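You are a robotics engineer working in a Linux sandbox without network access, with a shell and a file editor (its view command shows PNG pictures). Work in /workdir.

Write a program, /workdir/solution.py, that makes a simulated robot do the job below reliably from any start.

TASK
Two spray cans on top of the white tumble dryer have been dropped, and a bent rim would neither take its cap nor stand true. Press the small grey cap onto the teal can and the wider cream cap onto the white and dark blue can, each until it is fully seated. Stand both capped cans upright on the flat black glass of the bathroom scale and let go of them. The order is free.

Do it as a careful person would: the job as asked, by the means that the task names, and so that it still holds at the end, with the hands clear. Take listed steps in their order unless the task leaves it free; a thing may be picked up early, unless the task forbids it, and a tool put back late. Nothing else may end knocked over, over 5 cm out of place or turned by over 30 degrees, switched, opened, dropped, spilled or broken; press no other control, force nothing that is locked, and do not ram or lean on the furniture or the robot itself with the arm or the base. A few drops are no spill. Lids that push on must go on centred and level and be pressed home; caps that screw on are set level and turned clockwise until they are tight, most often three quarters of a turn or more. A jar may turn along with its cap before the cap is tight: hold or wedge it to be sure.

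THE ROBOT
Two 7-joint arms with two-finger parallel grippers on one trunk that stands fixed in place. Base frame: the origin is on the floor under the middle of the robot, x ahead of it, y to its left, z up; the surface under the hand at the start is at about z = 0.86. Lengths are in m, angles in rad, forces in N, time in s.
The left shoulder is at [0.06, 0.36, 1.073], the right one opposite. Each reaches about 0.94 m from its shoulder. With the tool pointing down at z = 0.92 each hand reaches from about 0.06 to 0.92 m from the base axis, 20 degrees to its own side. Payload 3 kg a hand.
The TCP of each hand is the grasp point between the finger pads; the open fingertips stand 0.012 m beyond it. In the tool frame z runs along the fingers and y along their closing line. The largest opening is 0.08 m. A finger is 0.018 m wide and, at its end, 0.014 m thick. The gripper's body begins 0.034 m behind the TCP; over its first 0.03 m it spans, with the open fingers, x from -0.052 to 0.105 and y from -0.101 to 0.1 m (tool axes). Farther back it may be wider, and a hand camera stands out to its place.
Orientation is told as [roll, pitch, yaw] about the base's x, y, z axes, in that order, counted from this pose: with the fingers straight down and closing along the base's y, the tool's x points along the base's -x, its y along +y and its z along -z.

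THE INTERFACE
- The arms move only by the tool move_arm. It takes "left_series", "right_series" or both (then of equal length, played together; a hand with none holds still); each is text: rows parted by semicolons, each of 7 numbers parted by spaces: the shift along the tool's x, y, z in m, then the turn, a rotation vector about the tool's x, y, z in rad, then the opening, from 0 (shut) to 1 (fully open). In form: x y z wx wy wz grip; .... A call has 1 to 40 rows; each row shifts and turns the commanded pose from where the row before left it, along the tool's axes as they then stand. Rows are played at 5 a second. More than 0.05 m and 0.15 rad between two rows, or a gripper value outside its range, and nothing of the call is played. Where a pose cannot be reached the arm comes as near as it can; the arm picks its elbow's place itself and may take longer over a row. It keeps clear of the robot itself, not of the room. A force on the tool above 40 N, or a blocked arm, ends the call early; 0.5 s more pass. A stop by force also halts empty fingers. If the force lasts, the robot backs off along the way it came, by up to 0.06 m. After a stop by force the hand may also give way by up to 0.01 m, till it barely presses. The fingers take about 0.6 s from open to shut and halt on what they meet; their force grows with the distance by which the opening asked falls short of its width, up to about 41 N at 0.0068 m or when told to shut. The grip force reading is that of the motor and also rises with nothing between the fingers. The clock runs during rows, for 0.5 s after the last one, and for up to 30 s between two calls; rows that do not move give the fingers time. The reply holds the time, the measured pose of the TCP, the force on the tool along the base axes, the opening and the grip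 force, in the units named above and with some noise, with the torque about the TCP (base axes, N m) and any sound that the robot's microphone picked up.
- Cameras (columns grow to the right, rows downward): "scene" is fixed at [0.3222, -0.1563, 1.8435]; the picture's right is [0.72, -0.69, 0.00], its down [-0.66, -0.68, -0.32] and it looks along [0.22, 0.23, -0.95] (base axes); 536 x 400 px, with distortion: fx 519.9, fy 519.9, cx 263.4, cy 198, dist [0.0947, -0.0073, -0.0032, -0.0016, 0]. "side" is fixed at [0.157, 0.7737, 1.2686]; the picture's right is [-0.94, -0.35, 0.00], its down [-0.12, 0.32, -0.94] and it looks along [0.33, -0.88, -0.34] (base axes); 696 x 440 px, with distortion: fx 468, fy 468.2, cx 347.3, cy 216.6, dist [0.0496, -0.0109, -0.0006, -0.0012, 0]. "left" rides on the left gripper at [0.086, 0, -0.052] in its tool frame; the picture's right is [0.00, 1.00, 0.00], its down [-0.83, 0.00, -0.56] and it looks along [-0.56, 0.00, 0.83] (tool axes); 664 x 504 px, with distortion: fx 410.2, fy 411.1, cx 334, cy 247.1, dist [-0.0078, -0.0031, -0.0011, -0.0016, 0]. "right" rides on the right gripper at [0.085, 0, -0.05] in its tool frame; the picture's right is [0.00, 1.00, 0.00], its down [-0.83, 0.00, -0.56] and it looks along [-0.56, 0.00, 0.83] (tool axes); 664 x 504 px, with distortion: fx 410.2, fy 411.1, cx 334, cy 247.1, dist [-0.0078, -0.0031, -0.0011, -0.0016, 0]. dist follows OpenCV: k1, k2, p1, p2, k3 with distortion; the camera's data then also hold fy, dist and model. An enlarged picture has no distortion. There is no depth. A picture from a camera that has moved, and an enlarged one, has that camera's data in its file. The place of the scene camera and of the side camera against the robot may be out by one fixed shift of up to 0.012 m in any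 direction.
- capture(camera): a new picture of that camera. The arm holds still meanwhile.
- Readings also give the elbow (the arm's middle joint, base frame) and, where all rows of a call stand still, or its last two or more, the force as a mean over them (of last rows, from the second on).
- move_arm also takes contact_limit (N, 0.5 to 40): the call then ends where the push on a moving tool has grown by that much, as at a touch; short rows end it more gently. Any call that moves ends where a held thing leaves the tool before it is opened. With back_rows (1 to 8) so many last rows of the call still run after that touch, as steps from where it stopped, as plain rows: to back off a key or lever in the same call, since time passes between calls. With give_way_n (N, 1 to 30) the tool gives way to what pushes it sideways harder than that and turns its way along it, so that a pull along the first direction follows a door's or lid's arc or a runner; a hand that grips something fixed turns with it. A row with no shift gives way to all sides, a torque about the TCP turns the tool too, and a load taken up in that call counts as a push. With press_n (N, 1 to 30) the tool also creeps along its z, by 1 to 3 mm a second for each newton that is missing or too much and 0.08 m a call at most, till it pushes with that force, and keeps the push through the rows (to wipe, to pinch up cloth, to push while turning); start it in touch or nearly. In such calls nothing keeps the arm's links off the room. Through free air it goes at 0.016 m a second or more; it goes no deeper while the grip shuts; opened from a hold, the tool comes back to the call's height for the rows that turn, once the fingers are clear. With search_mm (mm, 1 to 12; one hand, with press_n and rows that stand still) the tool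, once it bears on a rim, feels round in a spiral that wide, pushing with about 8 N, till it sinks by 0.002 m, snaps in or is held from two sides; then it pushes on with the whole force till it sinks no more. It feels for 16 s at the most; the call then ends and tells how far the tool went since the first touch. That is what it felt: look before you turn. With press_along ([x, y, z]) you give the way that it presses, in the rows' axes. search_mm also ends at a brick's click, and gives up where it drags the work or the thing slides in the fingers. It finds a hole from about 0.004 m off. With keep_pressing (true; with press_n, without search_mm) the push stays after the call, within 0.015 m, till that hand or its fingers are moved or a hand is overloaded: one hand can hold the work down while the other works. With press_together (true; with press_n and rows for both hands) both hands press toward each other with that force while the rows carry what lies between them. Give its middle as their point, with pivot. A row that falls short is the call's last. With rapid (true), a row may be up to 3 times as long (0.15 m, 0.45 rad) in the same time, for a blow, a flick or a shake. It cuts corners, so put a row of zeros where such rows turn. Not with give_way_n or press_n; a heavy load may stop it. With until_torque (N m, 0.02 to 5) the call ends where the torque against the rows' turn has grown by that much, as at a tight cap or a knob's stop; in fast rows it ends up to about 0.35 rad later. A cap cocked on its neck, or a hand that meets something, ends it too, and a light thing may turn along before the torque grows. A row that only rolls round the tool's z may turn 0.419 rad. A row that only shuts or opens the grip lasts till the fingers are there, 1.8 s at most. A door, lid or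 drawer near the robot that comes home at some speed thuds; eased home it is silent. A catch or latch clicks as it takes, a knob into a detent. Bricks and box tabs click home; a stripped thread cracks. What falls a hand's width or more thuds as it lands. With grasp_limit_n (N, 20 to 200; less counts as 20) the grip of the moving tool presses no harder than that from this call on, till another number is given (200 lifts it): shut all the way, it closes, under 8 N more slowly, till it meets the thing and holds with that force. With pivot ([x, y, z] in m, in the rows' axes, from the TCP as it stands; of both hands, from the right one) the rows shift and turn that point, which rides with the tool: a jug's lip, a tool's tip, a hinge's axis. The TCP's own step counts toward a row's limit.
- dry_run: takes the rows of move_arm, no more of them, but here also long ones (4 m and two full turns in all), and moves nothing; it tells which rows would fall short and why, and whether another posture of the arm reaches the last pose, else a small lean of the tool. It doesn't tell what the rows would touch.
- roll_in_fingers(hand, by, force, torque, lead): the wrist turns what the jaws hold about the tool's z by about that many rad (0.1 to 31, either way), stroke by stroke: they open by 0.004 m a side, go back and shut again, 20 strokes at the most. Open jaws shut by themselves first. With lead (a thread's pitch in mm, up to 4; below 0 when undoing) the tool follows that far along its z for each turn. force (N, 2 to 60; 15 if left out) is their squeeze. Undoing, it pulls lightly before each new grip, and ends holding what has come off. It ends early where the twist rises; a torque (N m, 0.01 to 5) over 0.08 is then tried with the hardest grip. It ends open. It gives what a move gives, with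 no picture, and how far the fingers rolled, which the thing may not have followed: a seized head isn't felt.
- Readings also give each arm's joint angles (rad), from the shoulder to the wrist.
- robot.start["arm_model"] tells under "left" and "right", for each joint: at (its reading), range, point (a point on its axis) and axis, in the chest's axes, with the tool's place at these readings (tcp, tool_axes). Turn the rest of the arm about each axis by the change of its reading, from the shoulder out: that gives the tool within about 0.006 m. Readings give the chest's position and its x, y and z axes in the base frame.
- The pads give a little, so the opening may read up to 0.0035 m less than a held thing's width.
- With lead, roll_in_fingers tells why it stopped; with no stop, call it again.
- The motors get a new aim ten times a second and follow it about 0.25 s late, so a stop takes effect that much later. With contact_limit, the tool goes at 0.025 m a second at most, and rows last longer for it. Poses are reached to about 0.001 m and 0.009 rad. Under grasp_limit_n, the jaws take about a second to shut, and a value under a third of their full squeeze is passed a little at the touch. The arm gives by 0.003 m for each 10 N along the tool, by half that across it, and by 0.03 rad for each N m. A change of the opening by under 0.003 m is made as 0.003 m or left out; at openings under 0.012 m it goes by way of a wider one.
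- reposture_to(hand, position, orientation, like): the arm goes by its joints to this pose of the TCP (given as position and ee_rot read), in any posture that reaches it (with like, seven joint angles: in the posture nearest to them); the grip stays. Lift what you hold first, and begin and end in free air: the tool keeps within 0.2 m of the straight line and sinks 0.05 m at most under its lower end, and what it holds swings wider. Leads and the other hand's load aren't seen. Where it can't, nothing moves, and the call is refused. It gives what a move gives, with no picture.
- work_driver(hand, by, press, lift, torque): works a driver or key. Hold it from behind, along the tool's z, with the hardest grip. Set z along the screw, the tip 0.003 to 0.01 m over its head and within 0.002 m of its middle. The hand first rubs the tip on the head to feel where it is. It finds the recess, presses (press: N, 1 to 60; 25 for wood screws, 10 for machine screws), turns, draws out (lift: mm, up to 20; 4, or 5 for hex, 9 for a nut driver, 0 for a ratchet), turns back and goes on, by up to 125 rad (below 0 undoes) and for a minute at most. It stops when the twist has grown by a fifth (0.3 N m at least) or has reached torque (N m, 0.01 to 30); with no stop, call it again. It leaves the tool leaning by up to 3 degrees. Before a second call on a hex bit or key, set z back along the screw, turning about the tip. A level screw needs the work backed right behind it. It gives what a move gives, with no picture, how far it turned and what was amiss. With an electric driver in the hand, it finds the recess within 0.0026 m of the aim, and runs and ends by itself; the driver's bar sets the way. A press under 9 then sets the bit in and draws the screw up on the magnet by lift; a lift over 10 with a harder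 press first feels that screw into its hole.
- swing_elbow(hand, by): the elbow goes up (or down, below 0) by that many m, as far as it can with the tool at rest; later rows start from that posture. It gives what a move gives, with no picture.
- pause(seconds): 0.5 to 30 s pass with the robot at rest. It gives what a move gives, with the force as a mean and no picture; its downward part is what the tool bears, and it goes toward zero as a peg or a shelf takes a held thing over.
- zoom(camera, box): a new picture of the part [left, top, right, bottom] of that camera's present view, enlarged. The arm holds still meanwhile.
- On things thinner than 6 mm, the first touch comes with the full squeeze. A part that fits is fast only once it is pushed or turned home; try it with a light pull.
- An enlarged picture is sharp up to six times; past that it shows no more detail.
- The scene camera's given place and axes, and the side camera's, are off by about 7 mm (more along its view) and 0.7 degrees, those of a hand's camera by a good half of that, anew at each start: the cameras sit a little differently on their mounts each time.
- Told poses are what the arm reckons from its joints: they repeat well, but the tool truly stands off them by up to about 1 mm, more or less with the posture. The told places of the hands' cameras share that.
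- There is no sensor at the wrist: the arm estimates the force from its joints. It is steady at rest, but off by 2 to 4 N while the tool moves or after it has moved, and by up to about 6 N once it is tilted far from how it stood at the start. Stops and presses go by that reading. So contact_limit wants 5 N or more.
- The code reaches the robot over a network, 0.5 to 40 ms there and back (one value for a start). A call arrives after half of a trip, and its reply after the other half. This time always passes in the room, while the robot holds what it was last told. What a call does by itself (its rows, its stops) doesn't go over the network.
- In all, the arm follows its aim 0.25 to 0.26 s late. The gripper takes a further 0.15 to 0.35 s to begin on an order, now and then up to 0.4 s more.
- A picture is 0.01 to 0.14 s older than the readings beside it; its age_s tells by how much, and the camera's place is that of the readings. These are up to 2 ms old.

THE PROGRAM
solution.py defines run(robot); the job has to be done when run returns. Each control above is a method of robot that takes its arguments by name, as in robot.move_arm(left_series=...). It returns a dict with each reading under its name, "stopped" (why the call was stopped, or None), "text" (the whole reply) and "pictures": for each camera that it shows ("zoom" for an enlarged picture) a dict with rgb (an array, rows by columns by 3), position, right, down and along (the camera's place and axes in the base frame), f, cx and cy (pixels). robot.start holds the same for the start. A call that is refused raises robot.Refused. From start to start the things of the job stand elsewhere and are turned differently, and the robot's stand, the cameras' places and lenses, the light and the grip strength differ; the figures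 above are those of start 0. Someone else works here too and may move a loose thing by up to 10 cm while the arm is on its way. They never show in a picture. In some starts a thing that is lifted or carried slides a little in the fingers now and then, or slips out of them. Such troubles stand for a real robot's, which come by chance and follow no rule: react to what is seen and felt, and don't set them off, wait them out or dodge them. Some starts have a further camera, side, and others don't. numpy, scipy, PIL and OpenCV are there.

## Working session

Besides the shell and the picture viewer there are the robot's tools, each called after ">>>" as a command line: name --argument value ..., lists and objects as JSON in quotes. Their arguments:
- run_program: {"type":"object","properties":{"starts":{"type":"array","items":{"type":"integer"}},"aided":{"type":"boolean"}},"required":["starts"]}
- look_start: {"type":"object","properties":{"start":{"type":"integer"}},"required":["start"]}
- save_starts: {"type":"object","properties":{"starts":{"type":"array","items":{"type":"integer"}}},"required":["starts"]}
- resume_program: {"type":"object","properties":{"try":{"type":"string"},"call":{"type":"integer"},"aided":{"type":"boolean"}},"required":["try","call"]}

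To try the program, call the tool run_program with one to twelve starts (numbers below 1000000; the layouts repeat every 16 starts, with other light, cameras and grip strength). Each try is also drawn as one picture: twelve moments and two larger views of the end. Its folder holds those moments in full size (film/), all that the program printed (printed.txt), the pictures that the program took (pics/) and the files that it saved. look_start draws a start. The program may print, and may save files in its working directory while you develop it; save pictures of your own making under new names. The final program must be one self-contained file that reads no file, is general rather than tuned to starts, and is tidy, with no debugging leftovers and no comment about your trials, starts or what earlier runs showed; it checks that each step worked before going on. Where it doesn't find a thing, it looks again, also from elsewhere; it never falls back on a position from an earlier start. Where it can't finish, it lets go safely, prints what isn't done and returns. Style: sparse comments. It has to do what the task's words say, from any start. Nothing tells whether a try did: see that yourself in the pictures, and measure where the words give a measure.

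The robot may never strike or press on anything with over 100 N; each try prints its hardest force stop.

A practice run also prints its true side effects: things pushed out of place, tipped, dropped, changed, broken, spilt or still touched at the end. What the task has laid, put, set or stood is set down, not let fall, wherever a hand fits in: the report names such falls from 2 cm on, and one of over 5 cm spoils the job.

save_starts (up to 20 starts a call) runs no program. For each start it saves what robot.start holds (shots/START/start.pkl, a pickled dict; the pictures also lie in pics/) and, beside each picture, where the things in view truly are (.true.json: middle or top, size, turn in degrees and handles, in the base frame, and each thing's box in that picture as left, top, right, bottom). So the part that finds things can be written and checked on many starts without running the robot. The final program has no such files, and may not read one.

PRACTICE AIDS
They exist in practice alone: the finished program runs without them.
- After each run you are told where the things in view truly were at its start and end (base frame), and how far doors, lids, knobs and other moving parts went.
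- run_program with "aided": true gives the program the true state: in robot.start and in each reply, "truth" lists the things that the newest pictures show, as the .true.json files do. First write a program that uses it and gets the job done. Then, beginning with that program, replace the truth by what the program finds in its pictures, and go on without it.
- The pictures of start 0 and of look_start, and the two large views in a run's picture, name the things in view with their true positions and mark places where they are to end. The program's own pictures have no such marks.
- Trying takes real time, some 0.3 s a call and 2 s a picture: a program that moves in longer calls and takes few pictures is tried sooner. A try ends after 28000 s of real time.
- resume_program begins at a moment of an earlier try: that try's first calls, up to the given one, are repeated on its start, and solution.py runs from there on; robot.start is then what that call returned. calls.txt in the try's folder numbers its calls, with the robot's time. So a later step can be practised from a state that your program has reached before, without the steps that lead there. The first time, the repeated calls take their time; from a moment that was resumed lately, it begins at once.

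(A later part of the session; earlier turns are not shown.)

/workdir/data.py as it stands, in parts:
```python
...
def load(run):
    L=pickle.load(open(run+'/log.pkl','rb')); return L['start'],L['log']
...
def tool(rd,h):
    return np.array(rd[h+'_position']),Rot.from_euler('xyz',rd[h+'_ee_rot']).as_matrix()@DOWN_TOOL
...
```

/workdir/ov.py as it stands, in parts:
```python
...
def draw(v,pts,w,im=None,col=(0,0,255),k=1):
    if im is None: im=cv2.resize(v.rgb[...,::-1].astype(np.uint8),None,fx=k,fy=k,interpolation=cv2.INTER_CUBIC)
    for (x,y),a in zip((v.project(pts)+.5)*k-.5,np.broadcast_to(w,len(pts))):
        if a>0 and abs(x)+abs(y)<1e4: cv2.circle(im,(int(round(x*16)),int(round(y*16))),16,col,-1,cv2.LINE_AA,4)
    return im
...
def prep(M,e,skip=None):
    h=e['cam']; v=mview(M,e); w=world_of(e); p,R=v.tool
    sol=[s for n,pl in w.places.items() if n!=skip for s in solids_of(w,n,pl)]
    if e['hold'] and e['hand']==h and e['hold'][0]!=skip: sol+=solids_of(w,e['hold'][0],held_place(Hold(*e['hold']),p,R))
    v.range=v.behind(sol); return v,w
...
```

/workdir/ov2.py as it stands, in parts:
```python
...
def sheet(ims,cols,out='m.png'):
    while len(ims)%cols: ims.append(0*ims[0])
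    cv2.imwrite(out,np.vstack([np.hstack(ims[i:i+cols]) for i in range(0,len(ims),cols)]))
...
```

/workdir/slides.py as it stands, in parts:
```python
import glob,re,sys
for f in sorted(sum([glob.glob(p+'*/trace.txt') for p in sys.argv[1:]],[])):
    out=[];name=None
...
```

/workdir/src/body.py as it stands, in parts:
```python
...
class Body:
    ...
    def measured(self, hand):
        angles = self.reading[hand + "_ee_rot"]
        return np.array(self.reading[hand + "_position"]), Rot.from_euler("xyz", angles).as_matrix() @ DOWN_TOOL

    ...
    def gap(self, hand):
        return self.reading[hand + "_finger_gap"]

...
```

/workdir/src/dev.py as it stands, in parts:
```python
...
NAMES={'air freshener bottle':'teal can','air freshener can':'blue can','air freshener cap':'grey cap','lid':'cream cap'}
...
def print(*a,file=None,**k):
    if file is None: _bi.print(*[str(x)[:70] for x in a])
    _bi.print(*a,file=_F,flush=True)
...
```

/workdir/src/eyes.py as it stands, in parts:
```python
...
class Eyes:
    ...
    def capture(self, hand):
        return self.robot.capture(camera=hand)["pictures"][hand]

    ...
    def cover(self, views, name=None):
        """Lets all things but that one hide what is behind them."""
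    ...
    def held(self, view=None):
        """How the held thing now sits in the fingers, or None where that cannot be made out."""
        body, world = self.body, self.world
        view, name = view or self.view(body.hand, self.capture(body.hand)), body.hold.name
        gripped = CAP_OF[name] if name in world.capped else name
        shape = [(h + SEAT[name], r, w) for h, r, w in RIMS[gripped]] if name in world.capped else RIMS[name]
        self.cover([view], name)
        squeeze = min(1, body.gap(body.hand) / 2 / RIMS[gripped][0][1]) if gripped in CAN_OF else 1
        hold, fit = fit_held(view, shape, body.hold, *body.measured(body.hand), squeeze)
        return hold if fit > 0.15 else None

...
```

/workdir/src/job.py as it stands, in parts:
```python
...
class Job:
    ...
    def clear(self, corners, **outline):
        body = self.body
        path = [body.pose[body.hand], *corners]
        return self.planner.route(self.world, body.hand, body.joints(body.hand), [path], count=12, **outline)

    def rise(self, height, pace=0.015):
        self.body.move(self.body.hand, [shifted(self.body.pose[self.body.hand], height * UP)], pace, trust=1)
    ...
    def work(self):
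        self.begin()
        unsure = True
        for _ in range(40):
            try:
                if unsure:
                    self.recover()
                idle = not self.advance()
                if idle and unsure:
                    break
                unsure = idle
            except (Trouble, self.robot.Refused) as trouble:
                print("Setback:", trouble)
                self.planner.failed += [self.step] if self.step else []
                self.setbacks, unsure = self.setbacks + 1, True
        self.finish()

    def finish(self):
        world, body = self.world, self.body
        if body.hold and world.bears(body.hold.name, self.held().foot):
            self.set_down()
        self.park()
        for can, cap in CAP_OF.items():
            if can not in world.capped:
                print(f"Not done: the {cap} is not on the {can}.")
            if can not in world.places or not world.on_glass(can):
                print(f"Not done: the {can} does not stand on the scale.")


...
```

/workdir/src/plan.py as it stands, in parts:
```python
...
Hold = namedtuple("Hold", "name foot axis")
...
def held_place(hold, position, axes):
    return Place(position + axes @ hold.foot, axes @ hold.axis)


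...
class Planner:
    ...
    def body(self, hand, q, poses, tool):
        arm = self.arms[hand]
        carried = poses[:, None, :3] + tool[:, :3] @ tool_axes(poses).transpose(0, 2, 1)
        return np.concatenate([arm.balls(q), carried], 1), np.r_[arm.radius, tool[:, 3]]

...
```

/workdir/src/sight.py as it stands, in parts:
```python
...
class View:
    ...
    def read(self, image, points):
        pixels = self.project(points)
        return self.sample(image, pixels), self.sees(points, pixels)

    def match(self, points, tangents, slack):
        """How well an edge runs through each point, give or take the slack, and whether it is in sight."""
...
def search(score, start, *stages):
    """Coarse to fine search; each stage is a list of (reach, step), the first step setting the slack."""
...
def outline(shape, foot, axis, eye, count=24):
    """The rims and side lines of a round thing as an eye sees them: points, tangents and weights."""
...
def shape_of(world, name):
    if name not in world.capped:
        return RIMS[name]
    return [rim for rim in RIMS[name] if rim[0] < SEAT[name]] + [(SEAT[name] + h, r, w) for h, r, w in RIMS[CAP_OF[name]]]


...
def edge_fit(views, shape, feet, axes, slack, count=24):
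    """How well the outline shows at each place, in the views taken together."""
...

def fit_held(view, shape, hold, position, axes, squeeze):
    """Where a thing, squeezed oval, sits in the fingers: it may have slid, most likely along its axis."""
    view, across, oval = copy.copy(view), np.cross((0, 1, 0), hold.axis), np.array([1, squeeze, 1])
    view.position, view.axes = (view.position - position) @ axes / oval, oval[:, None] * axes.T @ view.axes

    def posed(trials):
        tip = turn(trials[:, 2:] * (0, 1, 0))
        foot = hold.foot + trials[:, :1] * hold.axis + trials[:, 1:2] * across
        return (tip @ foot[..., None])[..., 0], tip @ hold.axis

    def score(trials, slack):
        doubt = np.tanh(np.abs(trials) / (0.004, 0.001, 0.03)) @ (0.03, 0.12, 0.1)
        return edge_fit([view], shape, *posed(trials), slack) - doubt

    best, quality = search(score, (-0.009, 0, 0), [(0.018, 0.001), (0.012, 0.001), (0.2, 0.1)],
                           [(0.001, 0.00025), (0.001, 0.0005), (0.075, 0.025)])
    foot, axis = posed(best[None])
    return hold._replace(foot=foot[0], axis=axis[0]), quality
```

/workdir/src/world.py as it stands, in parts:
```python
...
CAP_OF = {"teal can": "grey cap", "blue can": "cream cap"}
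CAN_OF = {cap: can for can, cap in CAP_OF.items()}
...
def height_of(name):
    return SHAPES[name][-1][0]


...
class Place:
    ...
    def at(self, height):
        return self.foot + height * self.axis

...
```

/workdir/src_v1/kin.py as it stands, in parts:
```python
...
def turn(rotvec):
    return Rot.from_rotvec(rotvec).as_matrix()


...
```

View /workdir/runs/014_start0/film.png

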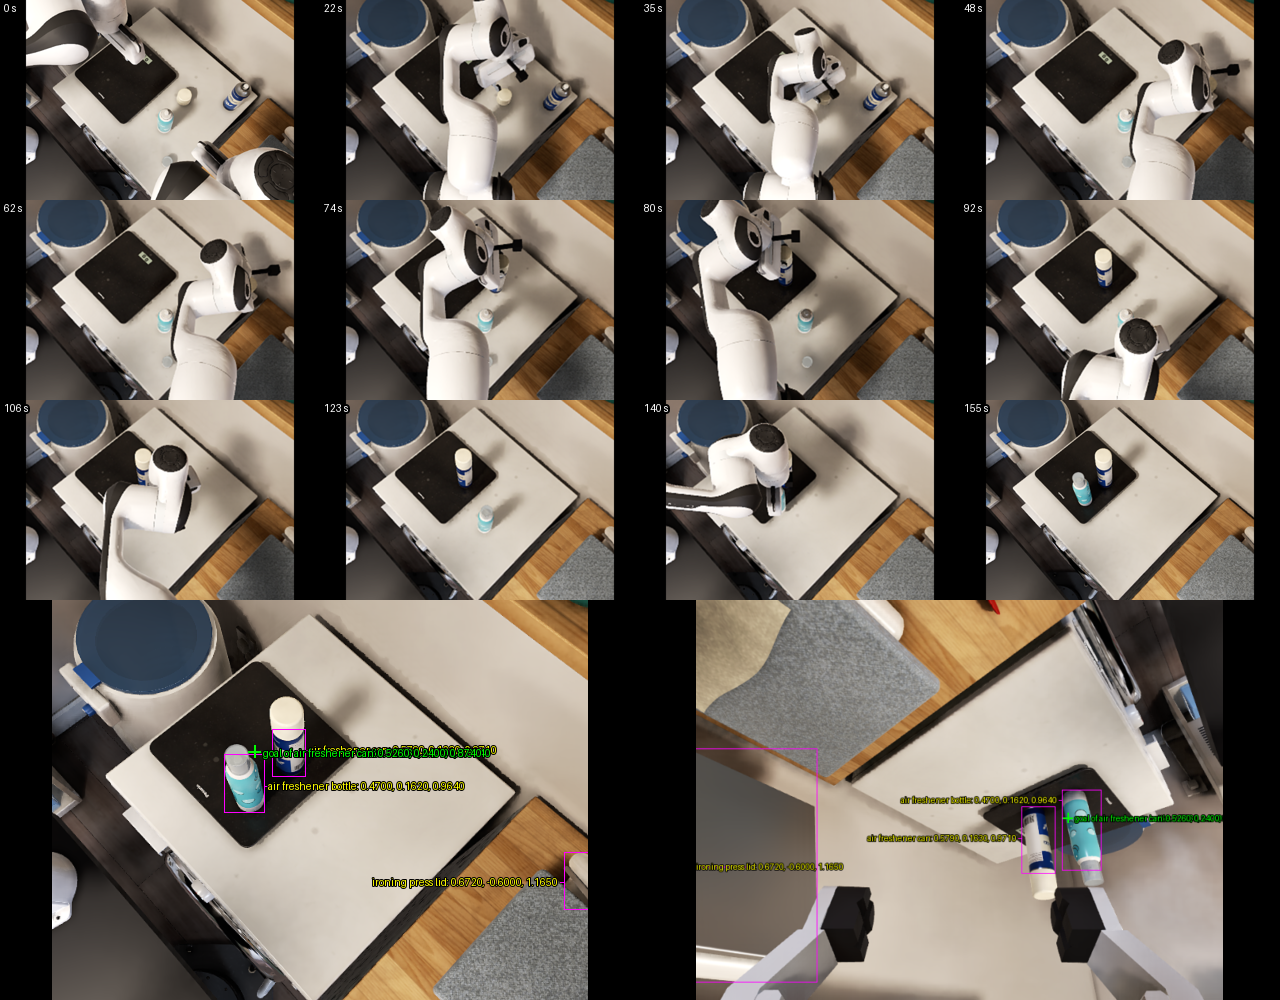

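```bash
cd /workdir && cat > rep.py <<'EOF'
import sys,re,glob
# short report: python rep.py 015 [v]
for r in sorted(glob.glob(f'runs/{sys.argv[1]}*')):
    try: L=open(r+'/trace.txt').read().split('\n')
    except OSError: print(r,'no trace'); continue
    o=[];worst=0;touch=0
    for l in L:
        if l.startswith(('    NEXT_STEP (','    ONWARD (')):
            m=re.match(r"\s+(\w)\w+ \('(\w)\w+ (\w+)', '(\w)\w+', (-?\d+)",l); o.append(('' if m[1]=='N' else '>>')+m[2]+m[3]+':'+m[4]+m[5])
        elif l.startswith(('Setback','Not done')): o.append('['+l.replace('Setback: ','')[:70]+']')
        elif 'heard' in l: o.append('*'+re.search(r"heard: (\w+)",l)[1]+(re.search(r"F \[[^]]*, (-?\d+)",l)[1] if 'snap' in l else ''))
        elif l.startswith('    SURVEY') and "'missing', []" not in l: o.append('miss'+re.search(r"'missing', (\[[^]]*\])",l)[1])
        elif l.startswith('    HELD'):
            m=re.search(r"'d', \[([^]]*)\]",l)
            if not m: o.append('held?')
            elif max(abs(float(v)) for v in m[1].split(','))>3: o.append('slid['+m[1]+']')
        if ' lower/move' in l or 'cap/lower/move' in l: o.append('retry')
        if l.startswith(('    CHECK','    HELD')):
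            m=re.search(r" e\[([^]]*)\]",l)
            if m: worst=max(worst,*[abs(float(v)) for v in m[1].split(',')[:2]])
    print(r[5:],' '.join(o),'| err',worst,L[-2])
EOF
python rep.py 014
```

```text
014_start0 ccap:r-35 *snap22 bcan:r-35 gcap:r0 *snap12 tcan:l0 | err 1.0 cpu 22 s
```

>>> run_program --starts '[16,103,104,106,123,129,140]' --aided true

```text
start 16: the program ran to its end; ended at 178 s after 116 calls; force stops 0; side effects: none; picture: runs/015_start16/film.png
truly, at the start (base frame, m): air freshener bottle middle [0.508, -0.017, 0.94], turned 97.0 degrees; bathroom scale pan top [0.526, 0.24, 0.874], turned 90.0 degrees; air freshener can middle [0.761, -0.134, 0.947], turned -110.0 degrees; air freshener nozzle middle [0.508, -0.017, 1.041], slid to -0.0 (shut 0.0, open 0.004); air freshener cap middle [0.42, -0.12, 0.87], turned 90.0 degrees; bathroom scale middle [0.544, 0.24, 0.862], turned 90.0 degrees; laundry tongs middle [0.311, -0.424, 0.875], turned 90.0 degrees; lid middle [0.644, 0.01, 0.876], turned 90.0 degrees; ironing press lid middle [0.672, -0.6, 1.165], turned to 61.7 degrees (shut 0.0, open 62.0)
truly, at the end (base frame, m): air freshener bottle middle [0.47, 0.162, 0.964], turned 91.0 degrees; bathroom scale pan top [0.526, 0.24, 0.874], turned 90.0 degrees; air freshener can middle [0.579, 0.161, 0.971], turned -112.0 degrees; ironing press lid middle [0.672, -0.6, 1.165], turned to 61.7 degrees (shut 0.0, open 62.0); laundry tongs middle [0.311, -0.424, 0.875], turned 90.0 degrees
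truly, parts that move: air freshener nozzle slides from 0 (shut) to 4 (open) mm: -0 at the start, -0 to -0 on the way, -0 at the end; ironing press lid turns from 0 (shut) to 62 (open) degrees: 61.7 at the start, 61.7 to 61.7 on the way, 61.7 at the end; tumble dryer power button slides from 0 (shut) to 2 (open) mm: -0 at the start, -0 to -0 on the way, -0 at the end; tumble dryer program dial turns from 0 (shut) to 315 (open) degrees: -0 at the start, -0 to -0 on the way, -0 at the end; tumble dryer start button slides from 0 (shut) to 2 (open) mm: -0 at the start, -0 to -0 on the way, -0 at the end; tumble dryer water tank slides from 0 (shut) to 200 (open) mm: 0 at the start, 0 to 0 on the way, 0 at the end
Setback: stopped in row 7 (left hand): the held thing left the tool; the comman

start 103: the program ran to its end; ended at 181 s after 129 calls; force stops 0; side effects: none; picture: runs/015_start103/film.png
truly, at the start (base frame, m): air freshener bottle middle [0.561, 0.068, 0.94], turned 16.0 degrees; bathroom scale pan top [0.658, 0.29, 0.874], turned 90.0 degrees; air freshener can middle [0.587, -0.043, 0.947], turned -166.0 degrees; air freshener nozzle middle [0.561, 0.068, 1.041], slid to -0.0 (shut 0.0, open 0.004); soap flakes jar middle [0.805, -0.231, 1.47], turned -85.0 degrees; softener bottle middle [0.805, 0.271, 1.526], turned -98.0 degrees; air freshener cap middle [0.47, -0.07, 0.87], turned 90.0 degrees; citric acid jar middle [0.806, -0.351, 1.47], turned -93.0 degrees; bathroom scale middle [0.676, 0.29, 0.862], turned 90.0 degrees; ironing press lid middle [0.722, -0.55, 1.165], turned to 61.7 degrees (shut 0.0, open 62.0); softener bottle middle [0.807, 0.18, 1.526], turned -96.0 degrees; hand wash bottle middle [0.808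, -0.022, 1.495], turned -82.0 degrees; linen napkin middle [0.646, -0.546, 0.971], its own corners [[0.761, -0.674, 0.971], [0.77, -0.441, 0.972], [0.548, -0.426, 0.971], [0.538, -0.661, 0.972]], 100% lying open; baking soda jar middle [0.811, -0.459, 1.47], turned -85.0 degrees
truly, at the end (base frame, m): air freshener bottle middle [0.598, 0.209, 0.964], turned 16.0 degrees; bathroom scale pan top [0.658, 0.29, 0.874], turned 90.0 degrees; air freshener can middle [0.707, 0.21, 0.971], turned -156.0 degrees; laundry tongs middle [0.361, -0.374, 0.875], turned 90.0 degrees; ironing press lid middle [0.722, -0.55, 1.165], turned to 61.7 degrees (shut 0.0, open 62.0)
truly, parts that move: air freshener nozzle slides from 0 (shut) to 4 (open) mm: -0 at the start, -0 to -0 on the way, -0 at the end; ironing press lid turns from 0 (shut) to 62 (open) degrees: 61.7 at the start, 61.7 to 61.7 on the way, 61.7 at the end; tumble dryer start button slides from 0 (shut) to 2 (open) mm: -0 at the start, -0 to -0 on the way, -0 at the end; tumble dryer power button slides from 0 (shut) to 2 (open) mm: -0 at the start, -0 to -0 on the way, -0 at the end; tumble dryer program dial turns from 0 (shut) to 315 (open) degrees: -0 at the start, -0 to -0 on the way, -0 at the end; tumble dryer water tank slides from 0 (shut) to 200 (open) mm: 0 at the start, 0 to 0 on the way, 0 at the end
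Setback: the blue can is not where it was
Setback: the blue can has moved

start 104: the program ran to its end; ended at 159 s after 102 calls; force stops 0; side effects: none; picture: runs/015_start104/film.png
truly, at the start (base frame, m): air freshener bottle middle [0.42, 0.128, 0.94], turned 155.0 degrees; bathroom scale pan top [0.612, 0.282, 0.874], turned 90.0 degrees; air freshener can middle [0.598, -0.105, 0.947], turned 111.0 degrees; air freshener nozzle middle [0.42, 0.128, 1.041], slid to -0.0 (shut 0.0, open 0.004); air freshener cap middle [0.47, -0.12, 0.87], turned 90.0 degrees; softener bottle middle [0.807, 0.13, 1.526], turned -96.0 degrees; bathroom scale middle [0.63, 0.282, 0.862], turned 90.0 degrees
truly, at the end (base frame, m): air freshener bottle middle [0.551, 0.202, 0.964], turned 169.0 degrees; bathroom scale pan top [0.612, 0.282, 0.874], turned 90.0 degrees; air freshener can middle [0.662, 0.201, 0.971], turned 121.0 degrees; laundry tongs middle [0.361, -0.424, 0.875], turned 90.0 degrees
truly, parts that move: air freshener nozzle slides from 0 (shut) to 4 (open) mm: -0 at the start, -0 to -0 on the way, -0 at the end; tumble dryer program dial turns from 0 (shut) to 315 (open) degrees: -0 at the start, -0 to -0 on the way, -0 at the end; tumble dryer power button slides from 0 (shut) to 2 (open) mm: -0 at the start, -0 to -0 on the way, -0 at the end; tumble dryer water tank slides from 0 (shut) to 200 (open) mm: 0 at the start, 0 to 0 on the way, 0 at the end; tumble dryer start button slides from 0 (shut) to 2 (open) mm: -0 at the start, -0 to -0 on the way, -0 at the end

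start 106: the program ran to its end; ended at 151 s after 100 calls; force stops 0; side effects: none; picture: runs/015_start106/film.png
truly, at the start (base frame, m): air freshener bottle middle [0.456, 0.129, 0.94], turned 48.0 degrees; bathroom scale pan top [0.562, 0.334, 0.874], turned 90.0 degrees; air freshener can middle [0.799, -0.08, 0.947], turned 5.0 degrees; air freshener nozzle middle [0.456, 0.129, 1.041], slid to -0.0 (shut 0.0, open 0.004); wash booster bottle middle [0.762, -0.129, 1.516], turned -88.0 degrees; soap flakes jar middle [0.755, -0.231, 1.47], turned -85.0 degrees; bathroom scale middle [0.58, 0.334, 0.862], turned 90.0 degrees; air freshener cap middle [0.42, -0.07, 0.87], turned 90.0 degrees; lid middle [0.68, 0.104, 0.876], turned 90.0 degrees
truly, at the end (base frame, m): air freshener bottle middle [0.503, 0.254, 0.964], turned 64.0 degrees; bathroom scale pan top [0.562, 0.334, 0.874], turned 90.0 degrees; air freshener can middle [0.611, 0.252, 0.971], turned 16.0 degrees; ironing press lid middle [0.672, -0.55, 1.165], turned to 61.7 degrees (shut 0.0, open 62.0); air freshener cap middle [0.503, 0.254, 1.067], turned 108.0 degrees; air freshener nozzle middle [0.503, 0.254, 1.065], slid to -0.0 (shut 0.0, open 0.004); laundry tongs middle [0.31, -0.374, 0.875], turned 90.0 degrees; linen napkin middle [0.596, -0.546, 0.971], its own corners [[0.711, -0.675, 0.971], [0.72, -0.441, 0.972], [0.498, -0.426, 0.971], [0.488, -0.661, 0.972]], 100% lying open
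truly, parts that move: air freshener nozzle slides from 0 (shut) to 4 (open) mm: -0 at the start, -0 to -0 on the way, -0 at the end; ironing press lid turns from 0 (shut) to 62 (open) degrees: 61.7 at the start, 61.7 to 61.7 on the way, 61.7 at the end; tumble dryer program dial turns from 0 (shut) to 315 (open) degrees: -0 at the start, -0 to -0 on the way, -0 at the end; tumble dryer power button slides from 0 (shut) to 2 (open) mm: -0 at the start, -0 to -0 on the way, -0 at the end; tumble dryer water tank slides from 0 (shut) to 200 (open) mm: 0 at the start, 0 to 0 on the way, 0 at the end; tumble dryer start button slides from 0 (shut) to 2 (open) mm: -0 at the start, -0 to -0 on the way, -0 at the end

start 123: the program ran to its end; ended at 166 s after 107 calls; force stops 0; side effects: none; picture: runs/015_start123/film.png
truly, at the start (base frame, m): air freshener bottle middle [0.604, -0.024, 0.94], turned -69.0 degrees; bathroom scale pan top [0.743, 0.29, 0.874], turned 90.0 degrees; air freshener can middle [0.708, -0.005, 0.947], turned 92.0 degrees; air freshener nozzle middle [0.604, -0.024, 1.041], slid to -0.0 (shut 0.0, open 0.004); air freshener cap middle [0.47, -0.07, 0.87], turned 90.0 degrees; laundry tongs middle [0.36, -0.374, 0.875], turned 90.0 degrees
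truly, at the end (base frame, m): air freshener bottle middle [0.684, 0.371, 0.964], turned -33.0 degrees; bathroom scale pan top [0.743, 0.29, 0.874], turned 90.0 degrees; air freshener can middle [0.684, 0.21, 0.971], turned 108.0 degrees; laundry tongs middle [0.36, -0.374, 0.875], turned 90.0 degrees; ironing press lid middle [0.722, -0.55, 1.165], turned to 61.7 degrees (shut 0.0, open 62.0)
truly, parts that move: air freshener nozzle slides from 0 (shut) to 4 (open) mm: -0 at the start, -0 to -0 on the way, -0 at the end; ironing press lid turns from 0 (shut) to 62 (open) degrees: 61.7 at the start, 61.7 to 61.7 on the way, 61.7 at the end; tumble dryer start button slides from 0 (shut) to 2 (open) mm: -0 at the start, -0 to -0 on the way, -0 at the end; tumble dryer power button slides from 0 (shut) to 2 (open) mm: -0 at the start, -0 to -0 on the way, -0 at the end; tumble dryer program dial turns from 0 (shut) to 315 (open) degrees: -0 at the start, -0 to -0 on the way, -0 at the end; tumble dryer water tank slides from 0 (shut) to 200 (open) mm: 0 at the start, 0 to 0 on the way, 0 at the end

start 129: the program ran to its end; ended at 227 s after 146 calls; force stops 0; side effects: none; picture: runs/015_start129/film.png
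truly, at the start (base frame, m): air freshener bottle middle [0.588, -0.058, 0.94], turned 83.0 degrees; bathroom scale pan top [0.587, 0.24, 0.874], turned 90.0 degrees; air freshener can middle [0.681, -0.111, 0.947], turned 58.0 degrees; air freshener nozzle middle [0.588, -0.058, 1.041], slid to -0.0 (shut 0.0, open 0.004); air freshener cap middle [0.52, -0.12, 0.87], turned 90.0 degrees; bathroom scale middle [0.605, 0.24, 0.862], turned 90.0 degrees; ironing press lid middle [0.772, -0.6, 1.165], turned to 61.7 degrees (shut 0.0, open 62.0); laundry tongs middle [0.41, -0.424, 0.875], turned 90.0 degrees
truly, at the end (base frame, m): air freshener bottle middle [0.64, 0.239, 0.964], turned 95.0 degrees; bathroom scale pan top [0.587, 0.24, 0.874], turned 90.0 degrees; air freshener can middle [0.585, 0.16, 0.971], turned 66.0 degrees; laundry tongs middle [0.41, -0.424, 0.875], turned 90.0 degrees
truly, parts that move: air freshener nozzle slides from 0 (shut) to 4 (open) mm: -0 at the start, -0 to -0 on the way, -0 at the end; ironing press lid turns from 0 (shut) to 62 (open) degrees: 61.7 at the start, 61.7 to 61.7 on the way, 61.7 at the end; tumble dryer start button slides from 0 (shut) to 2 (open) mm: -0 at the start, -0 to -0 on the way, -0 at the end; tumble dryer power button slides from 0 (shut) to 2 (open) mm: -0 at the start, -0 to -0 on the way, -0 at the end; tumble dryer program dial turns from 0 (shut) to 315 (open) degrees: -0 at the start, -0 to -0 on the way, -0 at the end; tumble dryer water tank slides from 0 (shut) to 200 (open) mm: 0 at the start, 0 to 0 on the way, 0 at the end
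Setback: no room over the teal can
Setback: fell short
Setback: fell short
Setback: fell short
Setback: fell short
Setback: fell short
Setback: fell short
Setback: fell short
Setback: fell short
Setback: fell short

start 140: the program ran to its end; ended at 227 s after 145 calls; force stops 0; side effects: none; picture: runs/015_start140/film.png
truly, at the start (base frame, m): air freshener bottle middle [0.392, -0.041, 0.94], turned 159.0 degrees; bathroom scale pan top [0.612, 0.176, 0.874], turned 90.0 degrees; air freshener can middle [0.5, -0.049, 0.947], turned 148.0 degrees; air freshener nozzle middle [0.392, -0.041, 1.041], slid to -0.0 (shut 0.0, open 0.004); bathroom scale middle [0.63, 0.176, 0.862], turned 90.0 degrees; ironing press lid middle [0.722, -0.6, 1.165], turned to 61.7 degrees (shut 0.0, open 62.0); softener bottle middle [0.805, 0.221, 1.526], turned -98.0 degrees; softener bottle middle [0.807, 0.13, 1.526], turned -96.0 degrees; air freshener cap middle [0.47, -0.12, 0.87], turned 90.0 degrees; lid middle [0.73, -0.054, 0.876], turned 90.0 degrees; white vinegar bottle middle [0.811, 0.03, 1.526], turned -96.0 degrees; linen napkin middle [0.646, -0.596, 0.971], its own corners [[0.761, -0.724, 0.971], [0.77, -0.491, 0.972], [0.548, -0.476, 0.971], [0.538, -0.711, 0.972]], 100% lying open
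truly, at the end (base frame, m): air freshener bottle middle [0.557, 0.09, 0.964], turned 128.0 degrees; bathroom scale pan top [0.612, 0.176, 0.874], turned 90.0 degrees; air freshener can middle [0.666, 0.088, 0.971], turned 149.0 degrees; laundry tongs middle [0.361, -0.424, 0.875], turned 90.0 degrees
truly, parts that move: air freshener nozzle slides from 0 (shut) to 4 (open) mm: -0 at the start, -0 to -0 on the way, -0 at the end; ironing press lid turns from 0 (shut) to 62 (open) degrees: 61.7 at the start, 61.7 to 61.7 on the way, 61.7 at the end; tumble dryer power button slides from 0 (shut) to 2 (open) mm: -0 at the start, -0 to -0 on the way, -0 at the end; tumble dryer start button slides from 0 (shut) to 2 (open) mm: -0 at the start, -0 to -0 on the way, -0 at the end; tumble dryer program dial turns from 0 (shut) to 315 (open) degrees: -0 at the start, -0 to -0 on the way, -0 at the end; tumble dryer water tank slides from 0 (shut) to 200 (open) mm: 0 at the start, 0 to 0 on the way, 0 at the end; tumble dryer door turns from 0 (shut) to 130 (open) degrees: 0 at the start, 0 to 0 on the way, 0 at the end
Setback: stopped in row 8 (left hand): the held thing left the tool; the comman
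```

```bash
cd /workdir && python rep.py 015; grep -B12 -A6 -m1 "Setback" runs/015_start103/trace.txt | cut -c1-260; grep -A3 "has moved" runs/015_start103/trace.txt | cut -c1-300; echo; grep -B6 -A8 -m1 "Setback" runs/015_start129/trace.txt | cut -c1-260
```

```text
015_start103 ccap:l0 *snap21 bcan:l0 held? held? held? slid[0.0, 0.0, 6.8] held? [the blue can is not where it was] gcap:r0 *snap22 tcan:l0 [the blue can has moved] bcan:l15 tcan:l0 slid[-14.8, 0.0, -0.3] slid[-14.8, 0.0, -0.3] slid[-14.8, 0.0, -0.3] slid[-14.8, 0.0, -0.3] | err 20.0 cpu 22 s
015_start104 ccap:r0 *snap20 bcan:l0 gcap:r0 *snap22 tcan:l0 slid[-4.9, 0.0, 0.2] slid[-4.9, 0.0, 0.2] slid[-4.9, 0.0, 0.2] | err 1.6 cpu 20 s
015_start106 ccap:r-35 *snap-2 bcan:r-35 gcap:r0 *snap12 tcan:l0 slid[-4.9, 0.0, 0.7] slid[-4.9, 0.0, 0.7] slid[-4.9, 0.0, 0.7] | err 2.4 cpu 19 s
015_start123 gcap:r0 *snap21 tcan:l15 held? held? held? held? held? ccap:l-35 *snap21 bcan:l15 slid[4.6, 0.0, -1.6] | err 2.3 cpu 18 s
015_start129 gcap:l-15 slid[-1.6, 0.0, 5.8] [no room over the teal can] [fell short] [fell short] [fell short] [fell short] [fell short] [fell short] [fell short] [fell short] [fell short] >>gcap:l-15 gcap:l0 *snap21 tcan:l0 held? held? held? ccap:l15 *snap22 bcan:r0 | err 1.4 cpu 27 s
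015_start140 ccap:r0 slid[0.0, 0.0, 11.7] *snap29 bcan:r0 gcap:l-25 *thud [stopped in row 8 (left hand): the held thing left the tool; the comman] miss['grey cap'] tcan:r-65 gcap:r45 *snap13 tcan:r0 | err 1.6 cpu 33 s
015_start16 ccap:r-35 slid[-6.2, 0.0, 8.8] *snap13 bcan:r-35 gcap:r0 slid[1.0, 0.0, 8.0] *snap21 tcan:l0 held? [stopped in row 7 (left hand): the held thing left the tool; the comman] tcan:r0 | err 0.7 cpu 23 s
38 shift/move l 63.0 [0.6518, 0.0482, 1.0664] [-0.01, 0.0, -0.62] F [-0.8, -2.5, 3.1] g 0.0564 37.1 
    HELD None
40 shift/move l 65.3 [0.6653, 0.0932, 1.0851] [0.01, 0.0, -0.59] F [1.0, -1.8, -3.8] g 0.0564 36.9 
    HELD None
42 shift/move l 67.7 [0.6592, 0.1498, 1.0871] [-0.01, -0.0, -0.56] F [-0.7, -4.5, -0.7] g 0.0564 37.6 
    HELD ('blue can [0.659, 0.149, 0.982] e[-15.8, 20.0, 9.5] t13', 'd', [0.0, 0.0, 6.8], 'tip', -0.0)
44 shift/move l 70.0 [0.6529, 0.2083, 1.0948] [0.01, 0.0, -0.52] F [0.9, -2.3, -3.4] g 0.0564 36.9 
    HELD None
    CHECK None
48 shift/set_down/feel l 72.7 [0.6524, 0.2089, 1.0905] [0.01, 0.0, -0.52] F [0.7, -2.2, -2.4] g 0.0564 37.2 ['stopped in row 7 (left hand): the force on the tool changed by as much as was asked; the c']
49 shift/set_down/let_go/fingers l 73.8 [0.6524, 0.2089, 1.0906] [0.01, 0.0, -0.52] F [0.6, -2.1, -0.1] g 0.08 0.2 
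50 shift/set_down/let_go/rise/move l 75.5 [0.6524, 0.2087, 1.1458] [-0.0, 0.0, -0.52] F [-0.2, -1.4, -3.3] g 0.08 0.0 
Setback: the blue can is not where it was
53 _run_module_as_main/_run_code/recover/wait r 77.2 [0.3299, -0.3996, 1.2993] [0.0, -0.35, 0.84] F [-1.5, 2.0, -0.7] g 0.08 0.1 
54 recover/park/move l 81.2 [0.3304, 0.5617, 1.2974] [0.0, -0.35, -0.86] F [1.1, -2.7, -0.8] g 0.08 0.0 
    SURVEY ('missing', [], [0.673, 0.289, 0.874], ['teal can [0.558, 0.065, 0.95] e[-2.9, -2.6, 9.5] t0', 'blue can [0.656, 0.2, 0.972] e[-25.3, 23.5, 0.5] t0', 'grey cap [0.468, -0.073, 0.87] e[-1.9, -2.7, 0.5] t0'])
    NEXT_STEP ('grey cap', 'right', 0, [0.468, -0.073, 0.875, 1.154, 0.0], [0.558, 0.065, 1.047, 0.987, 0.0], np.float64(0.8))
57 take/travel/move r 85.2 [0.4694, -0.0722, 1.085] [0.0, -0.0, 1.15] F [0.0, -0.5, -0.4] g 0.08 0.0 
    CHECK None
Setback: the blue can has moved
83 _run_module_as_main/_run_code/recover/wait r 124.1 [0.3279, -0.3999, 1.2984] [0.0, -0.35, 0.85] F [0.1, 1.5, 0.5] g 0.062 0.0 
84 recover/rise/move l 125.8 [0.5584, 0.0761, 1.1568] [-0.0, 0.0, -1.06] F [-0.3, -1.9, -0.2] g 0.08 0.2 
85 recover/park/move l 130.1 [0.3302, 0.5602, 1.3005] [0.0, -0.35, -0.85] F [1.2, -1.8, 0.1] g 0.08 0.1 

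13 take/feel l 30.3 [0.5204, -0.1193, 0.8742] [0.0, 0.26, -1.61] F [-0.3, -0.9, -0.2] g 0.0621 0.1 
14 _run_code/take/fingers l 32.1 [0.5207, -0.1191, 0.8752] [0.0, 0.26, -1.61] F [0.0, -1.1, 1.1] g 0.0333 29.8 
15 take/rise/move l 33.9 [0.5201, -0.1196, 0.8945] [0.0, 0.26, -1.61] F [-0.1, -0.5, -0.8] g 0.0333 29.1 
16 cap/approach/travel/move l 40.7 [0.6156, -0.081, 1.0909] [-0.0, 0.26, -0.68] F [-0.5, -1.7, 0.1] g 0.0333 29.3 
    CHECK teal can [0.588, -0.058, 0.95] e[-0.0, -0.1, 9.5] t0
    HELD ('grey cap [0.616, -0.081, 1.08] e[-0.4, 1.0, 0.2] t0', 'd', [-1.6, 0.0, 5.8], 'tip', 0.0)
Setback: no room over the teal can
19 _run_module_as_main/_run_code/recover/wait r 42.8 [0.3304, -0.4001, 1.3003] [0.0, -0.35, 0.85] F [0.4, -2.0, -0.3] g 0.08 0.0 
20 recover/rise/move l 43.6 [0.6156, -0.0811, 1.0911] [0.0, 0.26, -0.68] F [-0.6, -1.6, -0.1] g 0.0333 28.8 ['left hand out of reach, approached as far as the arm can: row 1 (row 1: the arm is stretch']
Setback: fell short
21 _run_module_as_main/_run_code/recover/wait r 45.1 [0.3304, -0.4001, 1.3002] [0.0, -0.35, 0.85] F [0.4, -2.0, -0.3] g 0.08 0.1 
22 recover/rise/move l 46.0 [0.6144, -0.0802, 1.0948] [0.0, 0.26, -0.68] F [-1.0, -0.6, 0.5] g 0.0333 29.1 ['left hand out of reach, approached as far as the arm can: row 2 (row 2: the arm is stretch']
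Setback: fell short
23 _run_module_as_main/_run_code/recover/wait r 47.6 [0.3303, -0.4001, 1.3003] [0.0, -0.35, 0.85] F [-0.9, -2.0, 1.4] g 0.08 0.1 
24 recover/rise/move l 48.5 [0.6133, -0.0798, 1.0987] [0.0, 0.26, -0.68] F [-1.3, -1.1, 0.4] g 0.0333 28.3 ['left hand out of reach, approached as far as the arm can: row 2 (row 2: the arm is stretch']
```

```bash
cd /workdir && cat > ld.py <<'EOF'
from ov2 import *
import sight
from eyes import Eyes
INV={v:k for k,v in NAMES.items()}
np.set_printoptions(precision=3,suppress=True,linewidth=200)
def ctx(e,skip=None):
    """view and world of a v2 log entry"""
    return prep(e['mounts'],e,skip)
def helds(log): return [e for e in log if e['hold'] and e['cam']==e['hand'] and e['kind']!='zoom']
EOF
cat > v5.py <<'EOF'
from ld import *
ims=[]
for r in ('015_start103','015_start104','015_start106','015_start123','015_start129','015_start16'):
    st,log=load('runs/'+r); o=[]
    for e in helds(log):
        n=e['hold'][0]
        if n not in CAP_OF: continue
        t=e['truth'][INV[n]]; p,R=tool(e['reading'],e['hand'])
        o.append('%s t%d %s'%(n[0],t['tilt'],(1000*(np.array(t['centre'])-p)@R).round().astype(int)))
        if (r[-3:],e['n']) in (('103',37),('103',43)) or (r[-3:] in('123','129','103') and n=='teal can' and 'slid' in e['tag'] and len([x for x in o if x[0]=='t'])==2) or (r[-3:]=='104' and n=='teal can' and len([x for x in o if x[0]=='t'])==3):
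            v,w=ctx(e,n); P=held_place(Hold(*e['hold']),p,R); pts,tg,wt=outline(shape_of(w,n),P.foot,P.axis,v.position,36)
            ims.append(draw(v,pts,wt)[130:504,140:560])
    print(r,*o)
sheet(ims,3)
EOF
OMP_NUM_THREADS=1 python v5.py; grep -B3 -m1 "heard" runs/015_start106/trace.txt | cut -c1-230
```

```text
015_start103 b t0 [-2  0 97] b t4 [ -3  -8 117] b t5 [ -3  -8 116] b t4 [ -3  -8 117] b t13 [-24  -8 114] b t12 [-23  -8 115] b t12 [-23  -9 116] b t0 [25  1 95] b t0 [25  1 95] b t0 [25  1 95] t t0 [  1   0 108] t t0 [  1   0 108] t t1 [  1   0 108] t t0 [  1   0 107] t t0 [  1   0 107]
015_start104 b t0 [-1  0 97] b t1 [-1  0 97] b t0 [-1  0 97] b t0 [-1  1 97] b t0 [-1  0 97] b t1 [-1  0 98] b t1 [-1  0 98] t t0 [  0   0 107] t t0 [ -1   0 107] t t0 [ -1   0 107] t t0 [ -1   0 107] t t0 [  0  -1 107]
015_start106 b t0 [-59   0  83] b t0 [-58  -1  83] b t0 [-58   0  83] b t0 [-58   0  83] b t0 [-59   0  83] b t0 [-58   0  83] b t0 [-58   0  82] b t0 [-58   0  82] t t0 [  0   0 106] t t0 [  1   1 107] t t0 [  0   0 106] t t0 [  0   0 107] t t0 [  0   0 107]
015_start123 t t0 [ 28   1 103] t t0 [ 28   0 103] t t0 [ 28   0 103] t t0 [ 28   0 104] t t0 [ 28   1 103] t t0 [ 28   0 103] t t0 [ 28   1 104] t t0 [ 28   0 103] t t0 [ 28   0 103] b t0 [25  0 95] b t0 [26 -1 95] b t0 [25  0 94] b t0 [26 -1 94] b t0 [26  0 93] b t0 [26  0 93]
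015_start129 t t0 [ -1   0 106] t t1 [ -1  -1 107] t t0 [ -1  -1 106] t t0 [ -1  -1 107] t t0 [  0  -1 107] t t0 [ -1   0 106] t t0 [ -2  -1 106] b t0 [-1  1 97] b t1 [-1  0 97] b t0 [ 0  0 97] b t0 [-1  0 97] b t0 [ 0  0 98] b t0 [ 0  0 98] b t0 [ 0  0 98]
015_start16 b t0 [-59   1  84] b t0 [-58   0  83] b t0 [-59   0  84] b t0 [-59   0  84] b t0 [-58   0  83] b t0 [-58   0  83] b t0 [-59   0  83] b t0 [-58  -1  83] t t0 [  0   1 108] t t3 [ -8  -5 134] t t0 [ -1   0 106] t t0 [ -1   0 106] t t0 [ -1   0 106] t t0 [ -1   0 106]
19 cap/approach/move r 43.0 [0.8003, -0.0805, 1.0977] [0.0, 0.61, 2.99] F [0.0, -0.5, -0.9] g 0.0513 31.1 
20 cap/approach/move r 44.7 [0.8003, -0.0807, 1.0702] [0.0, 0.61, 2.99] F [0.2, 0.2, -0.8] g 0.0567 34.8 
21 cap/lower/feel r 48.0 [0.7996, -0.08, 1.0512] [-0.0, 0.61, 2.98] F [0.3, -1.7, 3.7] g 0.0567 34.9 
22 cap/lower/feel r 49.5 [0.7994, -0.0802, 1.0504] [-0.0, 0.61, 2.98] F [0.6, -1.2, -2.0] g 0.0567 35.0 ['heard: snap', 'stopped in row 5 (right hand): the force on the tool changed by as much as was asked; the ']
```

View /workdir/m.png

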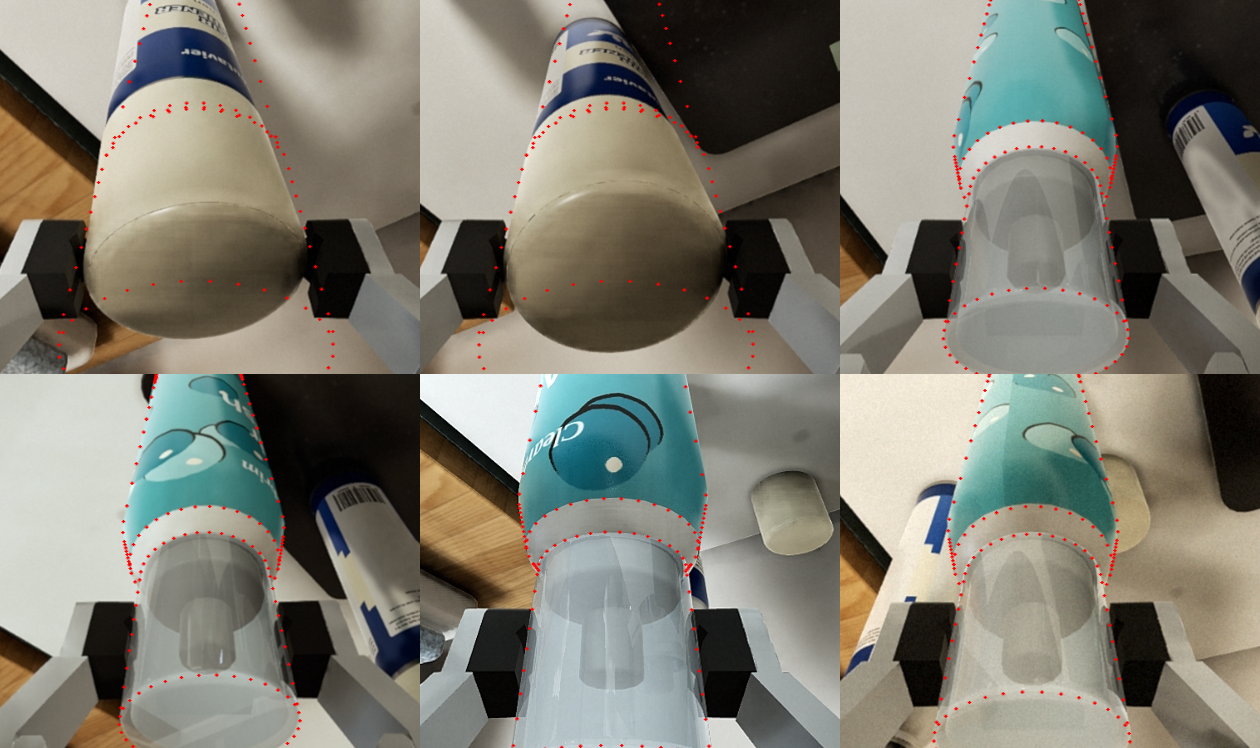

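```bash
cd /workdir && python - <<'EOF'
def sub(path,a,b):
    s=open(path).read(); assert a in s,(path,a); open(path,'w').write(s.replace(a,b))
s=open('src/sight.py').read(); a=s.index('def fit_held')
s=s[:a]+'''def fit_held(view, world, hold, position, axes, gap):
    """Where a thing sits in the fingers: it may have slid along or across its axis, or swung. Caps squeeze oval."""
    cap, shape = hold.name in CAN_OF, shape_of(world, hold.name)
    view, across = copy.copy(view), np.cross((0, 1, 0), hold.axis)
    oval = np.array([1, min(1, gap / 2 / shape[0][1]) if cap else 1, 1])
    view.position, view.axes = (view.position - position) @ axes / oval, oval[:, None] * axes.T @ view.axes

    def posed(trials):
        swing = turn(trials[:, 2:3] * (0, 1, 0) + trials[:, 3:] * across)
        foot = hold.foot + trials[:, :1] * hold.axis + trials[:, 1:2] * across
        return (swing @ foot[..., None])[..., 0], swing @ hold.axis

    def score(trials, slack):
        doubt = np.tanh(np.abs(trials) / (0.004, 0.001, 0.03, 0.03)) @ ((0.03, 0.12, 0.1, 0) if cap else [0.03] * 4)
        return edge_fit([view], shape, *posed(trials), slack) - doubt

    if cap:
        stages = ([(0.018, 0.001), (0.012, 0.001), (0.2, 0.1), (0, 1)],
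                  [(0.001, 0.00025), (0.001, 0.0005), (0.075, 0.025), (0, 1)])
    else:
        stages = ([(0.021, 0.0015), (0, 1), (0.28, 0.04), (0.07, 0.035)],
                  [(0.0015, 0.00075), (0.002, 0.001), (0.03, 0.015), (0.03, 0.015)])
    best, quality = search(score, (-0.009 if cap else -0.015, 0, 0, 0), *stages)
    foot, axis = posed(best[None])
    return hold._replace(foot=foot[0], axis=axis[0]), quality
'''
open('src/sight.py','w').write(s)
s=open('src/eyes.py').read(); a=s.index('        body, world = self.body, self.world\n        view, name = view or'); b=s.index('        return hold if fit > 0.15')
s=s[:a]+'''        body = self.body
        view = view or self.view(body.hand, self.capture(body.hand))
        self.cover([view], body.hold.name)
        hold, fit = fit_held(view, self.world, body.hold, *body.measured(body.hand), body.gap(body.hand))
'''+s[b:]
open('src/eyes.py','w').write(s)
EOF
cat > ev8.py <<'EOF'
from ld import *
import time
for r in sorted(glob.glob('runs/%s*'%sys.argv[1])):
    st,log=load(r); o=[]
    for e in helds(log):
        n=e['hold'][0]
        if (n in CAP_OF)!=(sys.argv[2]=='can') or not e['truth']: continue
        t=e['truth'][INV[n]]; p,R=tool(e['reading'],e['hand']); v,w=ctx(e,n); t0=time.time()
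        h,q=fit_held(v,w,Hold(*e['hold']),p,R,e['reading'][e['hand']+'_finger_gap']); P=held_place(h,p,R)
        er=1000*(P.at(.09 if n=='teal can' else height_of(n)/2)-t['centre'])@R
        o.append('%s%.2f e%d,%d,%d t%d/%d|'%(n[0],q,*er.round(),round(np.degrees(np.arccos(P.axis[2]))),t['tilt']))
    print(r[-3:],*o,'%.1fs'%(time.time()-t0))
EOF
OMP_NUM_THREADS=1 python ev8.py 015 can
```

```text
103 b0.47 e2,0,0 t0/0| b0.37 e-1,0,1 t4/4| b0.34 e-4,2,1 t5/5| b0.38 e0,0,1 t3/4| b0.39 e1,0,1 t12/13| b0.36 e-1,-1,1 t12/12| b0.36 e0,0,0 t12/12| b0.38 e1,-1,0 t0/0| b0.39 e0,-1,0 t0/0| b0.39 e0,-1,0 t0/0| t0.40 e-1,0,1 t0/0| t0.41 e-1,0,0 t0/0| t0.45 e-1,0,0 t0/1| t0.44 e-1,0,1 t0/0| t0.44 e-1,0,1 t0/0| 0.4s
104 b0.46 e1,0,0 t0/0| b0.46 e1,0,0 t0/1| b0.45 e1,0,0 t0/0| b0.45 e1,-1,0 t0/0| b0.43 e1,0,0 t0/0| b0.44 e1,0,0 t0/1| b0.44 e1,0,0 t0/1| t0.39 e0,0,0 t1/0| t0.38 e0,0,2 t0/0| t0.40 e1,0,1 t0/0| t0.40 e1,0,0 t0/0| t0.40 e0,1,0 t0/0| 0.3s
106 b0.43 e0,0,1 t0/0| b0.45 e0,1,1 t0/0| b0.45 e0,0,1 t0/0| b0.45 e0,0,1 t0/0| b0.46 e1,0,1 t0/0| b0.48 e0,0,1 t0/0| b0.52 e0,0,1 t0/0| b0.52 e0,0,1 t0/0| t0.40 e0,0,1 t0/0| t0.40 e-1,-1,1 t0/0| t0.42 e0,0,1 t0/0| t0.43 e0,0,0 t0/0| t0.43 e0,0,0 t0/0| 0.3s
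123 t0.45 e-1,-1,-2 t1/0| t0.44 e-1,0,-1 t1/0| t0.40 e-1,0,-1 t1/0| t0.46 e0,0,-2 t1/0| t0.48 e-1,-1,-1 t1/0| t0.47 e-1,0,-1 t1/0| t0.47 e-1,-1,-2 t1/0| t0.46 e-1,0,-1 t1/0| t0.46 e-1,0,-1 t1/0| b0.46 e2,0,-1 t1/0| b0.48 e1,1,-1 t1/0| b0.46 e2,0,-1 t1/0| b0.44 e0,2,0 t1/0| b0.46 e1,0,0 t1/0| b0.46 e1,0,0 t1/0| 0.2s
129 t0.39 e-1,0,0 t1/0| t0.37 e-1,1,-1 t1/1| t0.36 e0,1,0 t1/0| t0.40 e1,1,-2 t1/0| t0.41 e0,1,-2 t1/0| t0.43 e1,0,0 t1/0| t0.43 e1,1,0 t1/0| b0.46 e1,-1,0 t0/0| b0.45 e1,0,0 t0/1| b0.47 e1,0,0 t0/0| b0.48 e1,0,0 t0/0| b0.44 e0,0,0 t0/0| b0.43 e1,0,0 t0/0| b0.42 e1,0,0 t0/0| 0.2s
140 b0.42 e1,-2,1 t1/0| b0.45 e0,0,1 t0/0| b0.45 e0,-2,1 t1/0| b0.41 e0,-2,1 t1/0| b0.43 e0,-1,1 t0/0| b0.43 e0,0,0 t0/0| t0.41 e0,-1,1 t1/0| t0.41 e0,-1,0 t1/0| t0.43 e0,-1,0 t1/0| t0.41 e0,-1,1 t1/0| t0.40 e-1,-2,1 t1/0| t0.37 e-1,-2,1 t1/0| t0.36 e-1,-2,0 t1/0| t0.41 e0,0,0 t1/0| t0.43 e0,0,0 t0/0| t0.47 e0,-1,1 t0/0| t0.47 e0,0,0 t0/0| t0.48 e0,0,0 t0/0| 0.4s
t16 b0.45 e0,-1,1 t0/0| b0.46 e0,0,2 t0/0| b0.48 e0,0,1 t0/0| b0.53 e0,0,1 t0/0| b0.52 e-1,0,2 t0/0| b0.53 e-1,0,1 t0/0| b0.56 e0,0,2 t0/0| b0.56 e-1,1,1 t0/0| t0.38 e0,-1,-1 t0/0| t0.22 e1,1,-5 t4/3| t0.47 e0,0,1 t0/0| t0.49 e0,0,1 t0/0| t0.49 e0,0,1 t0/0| t0.49 e0,0,1 t0/0| 0.4s
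```

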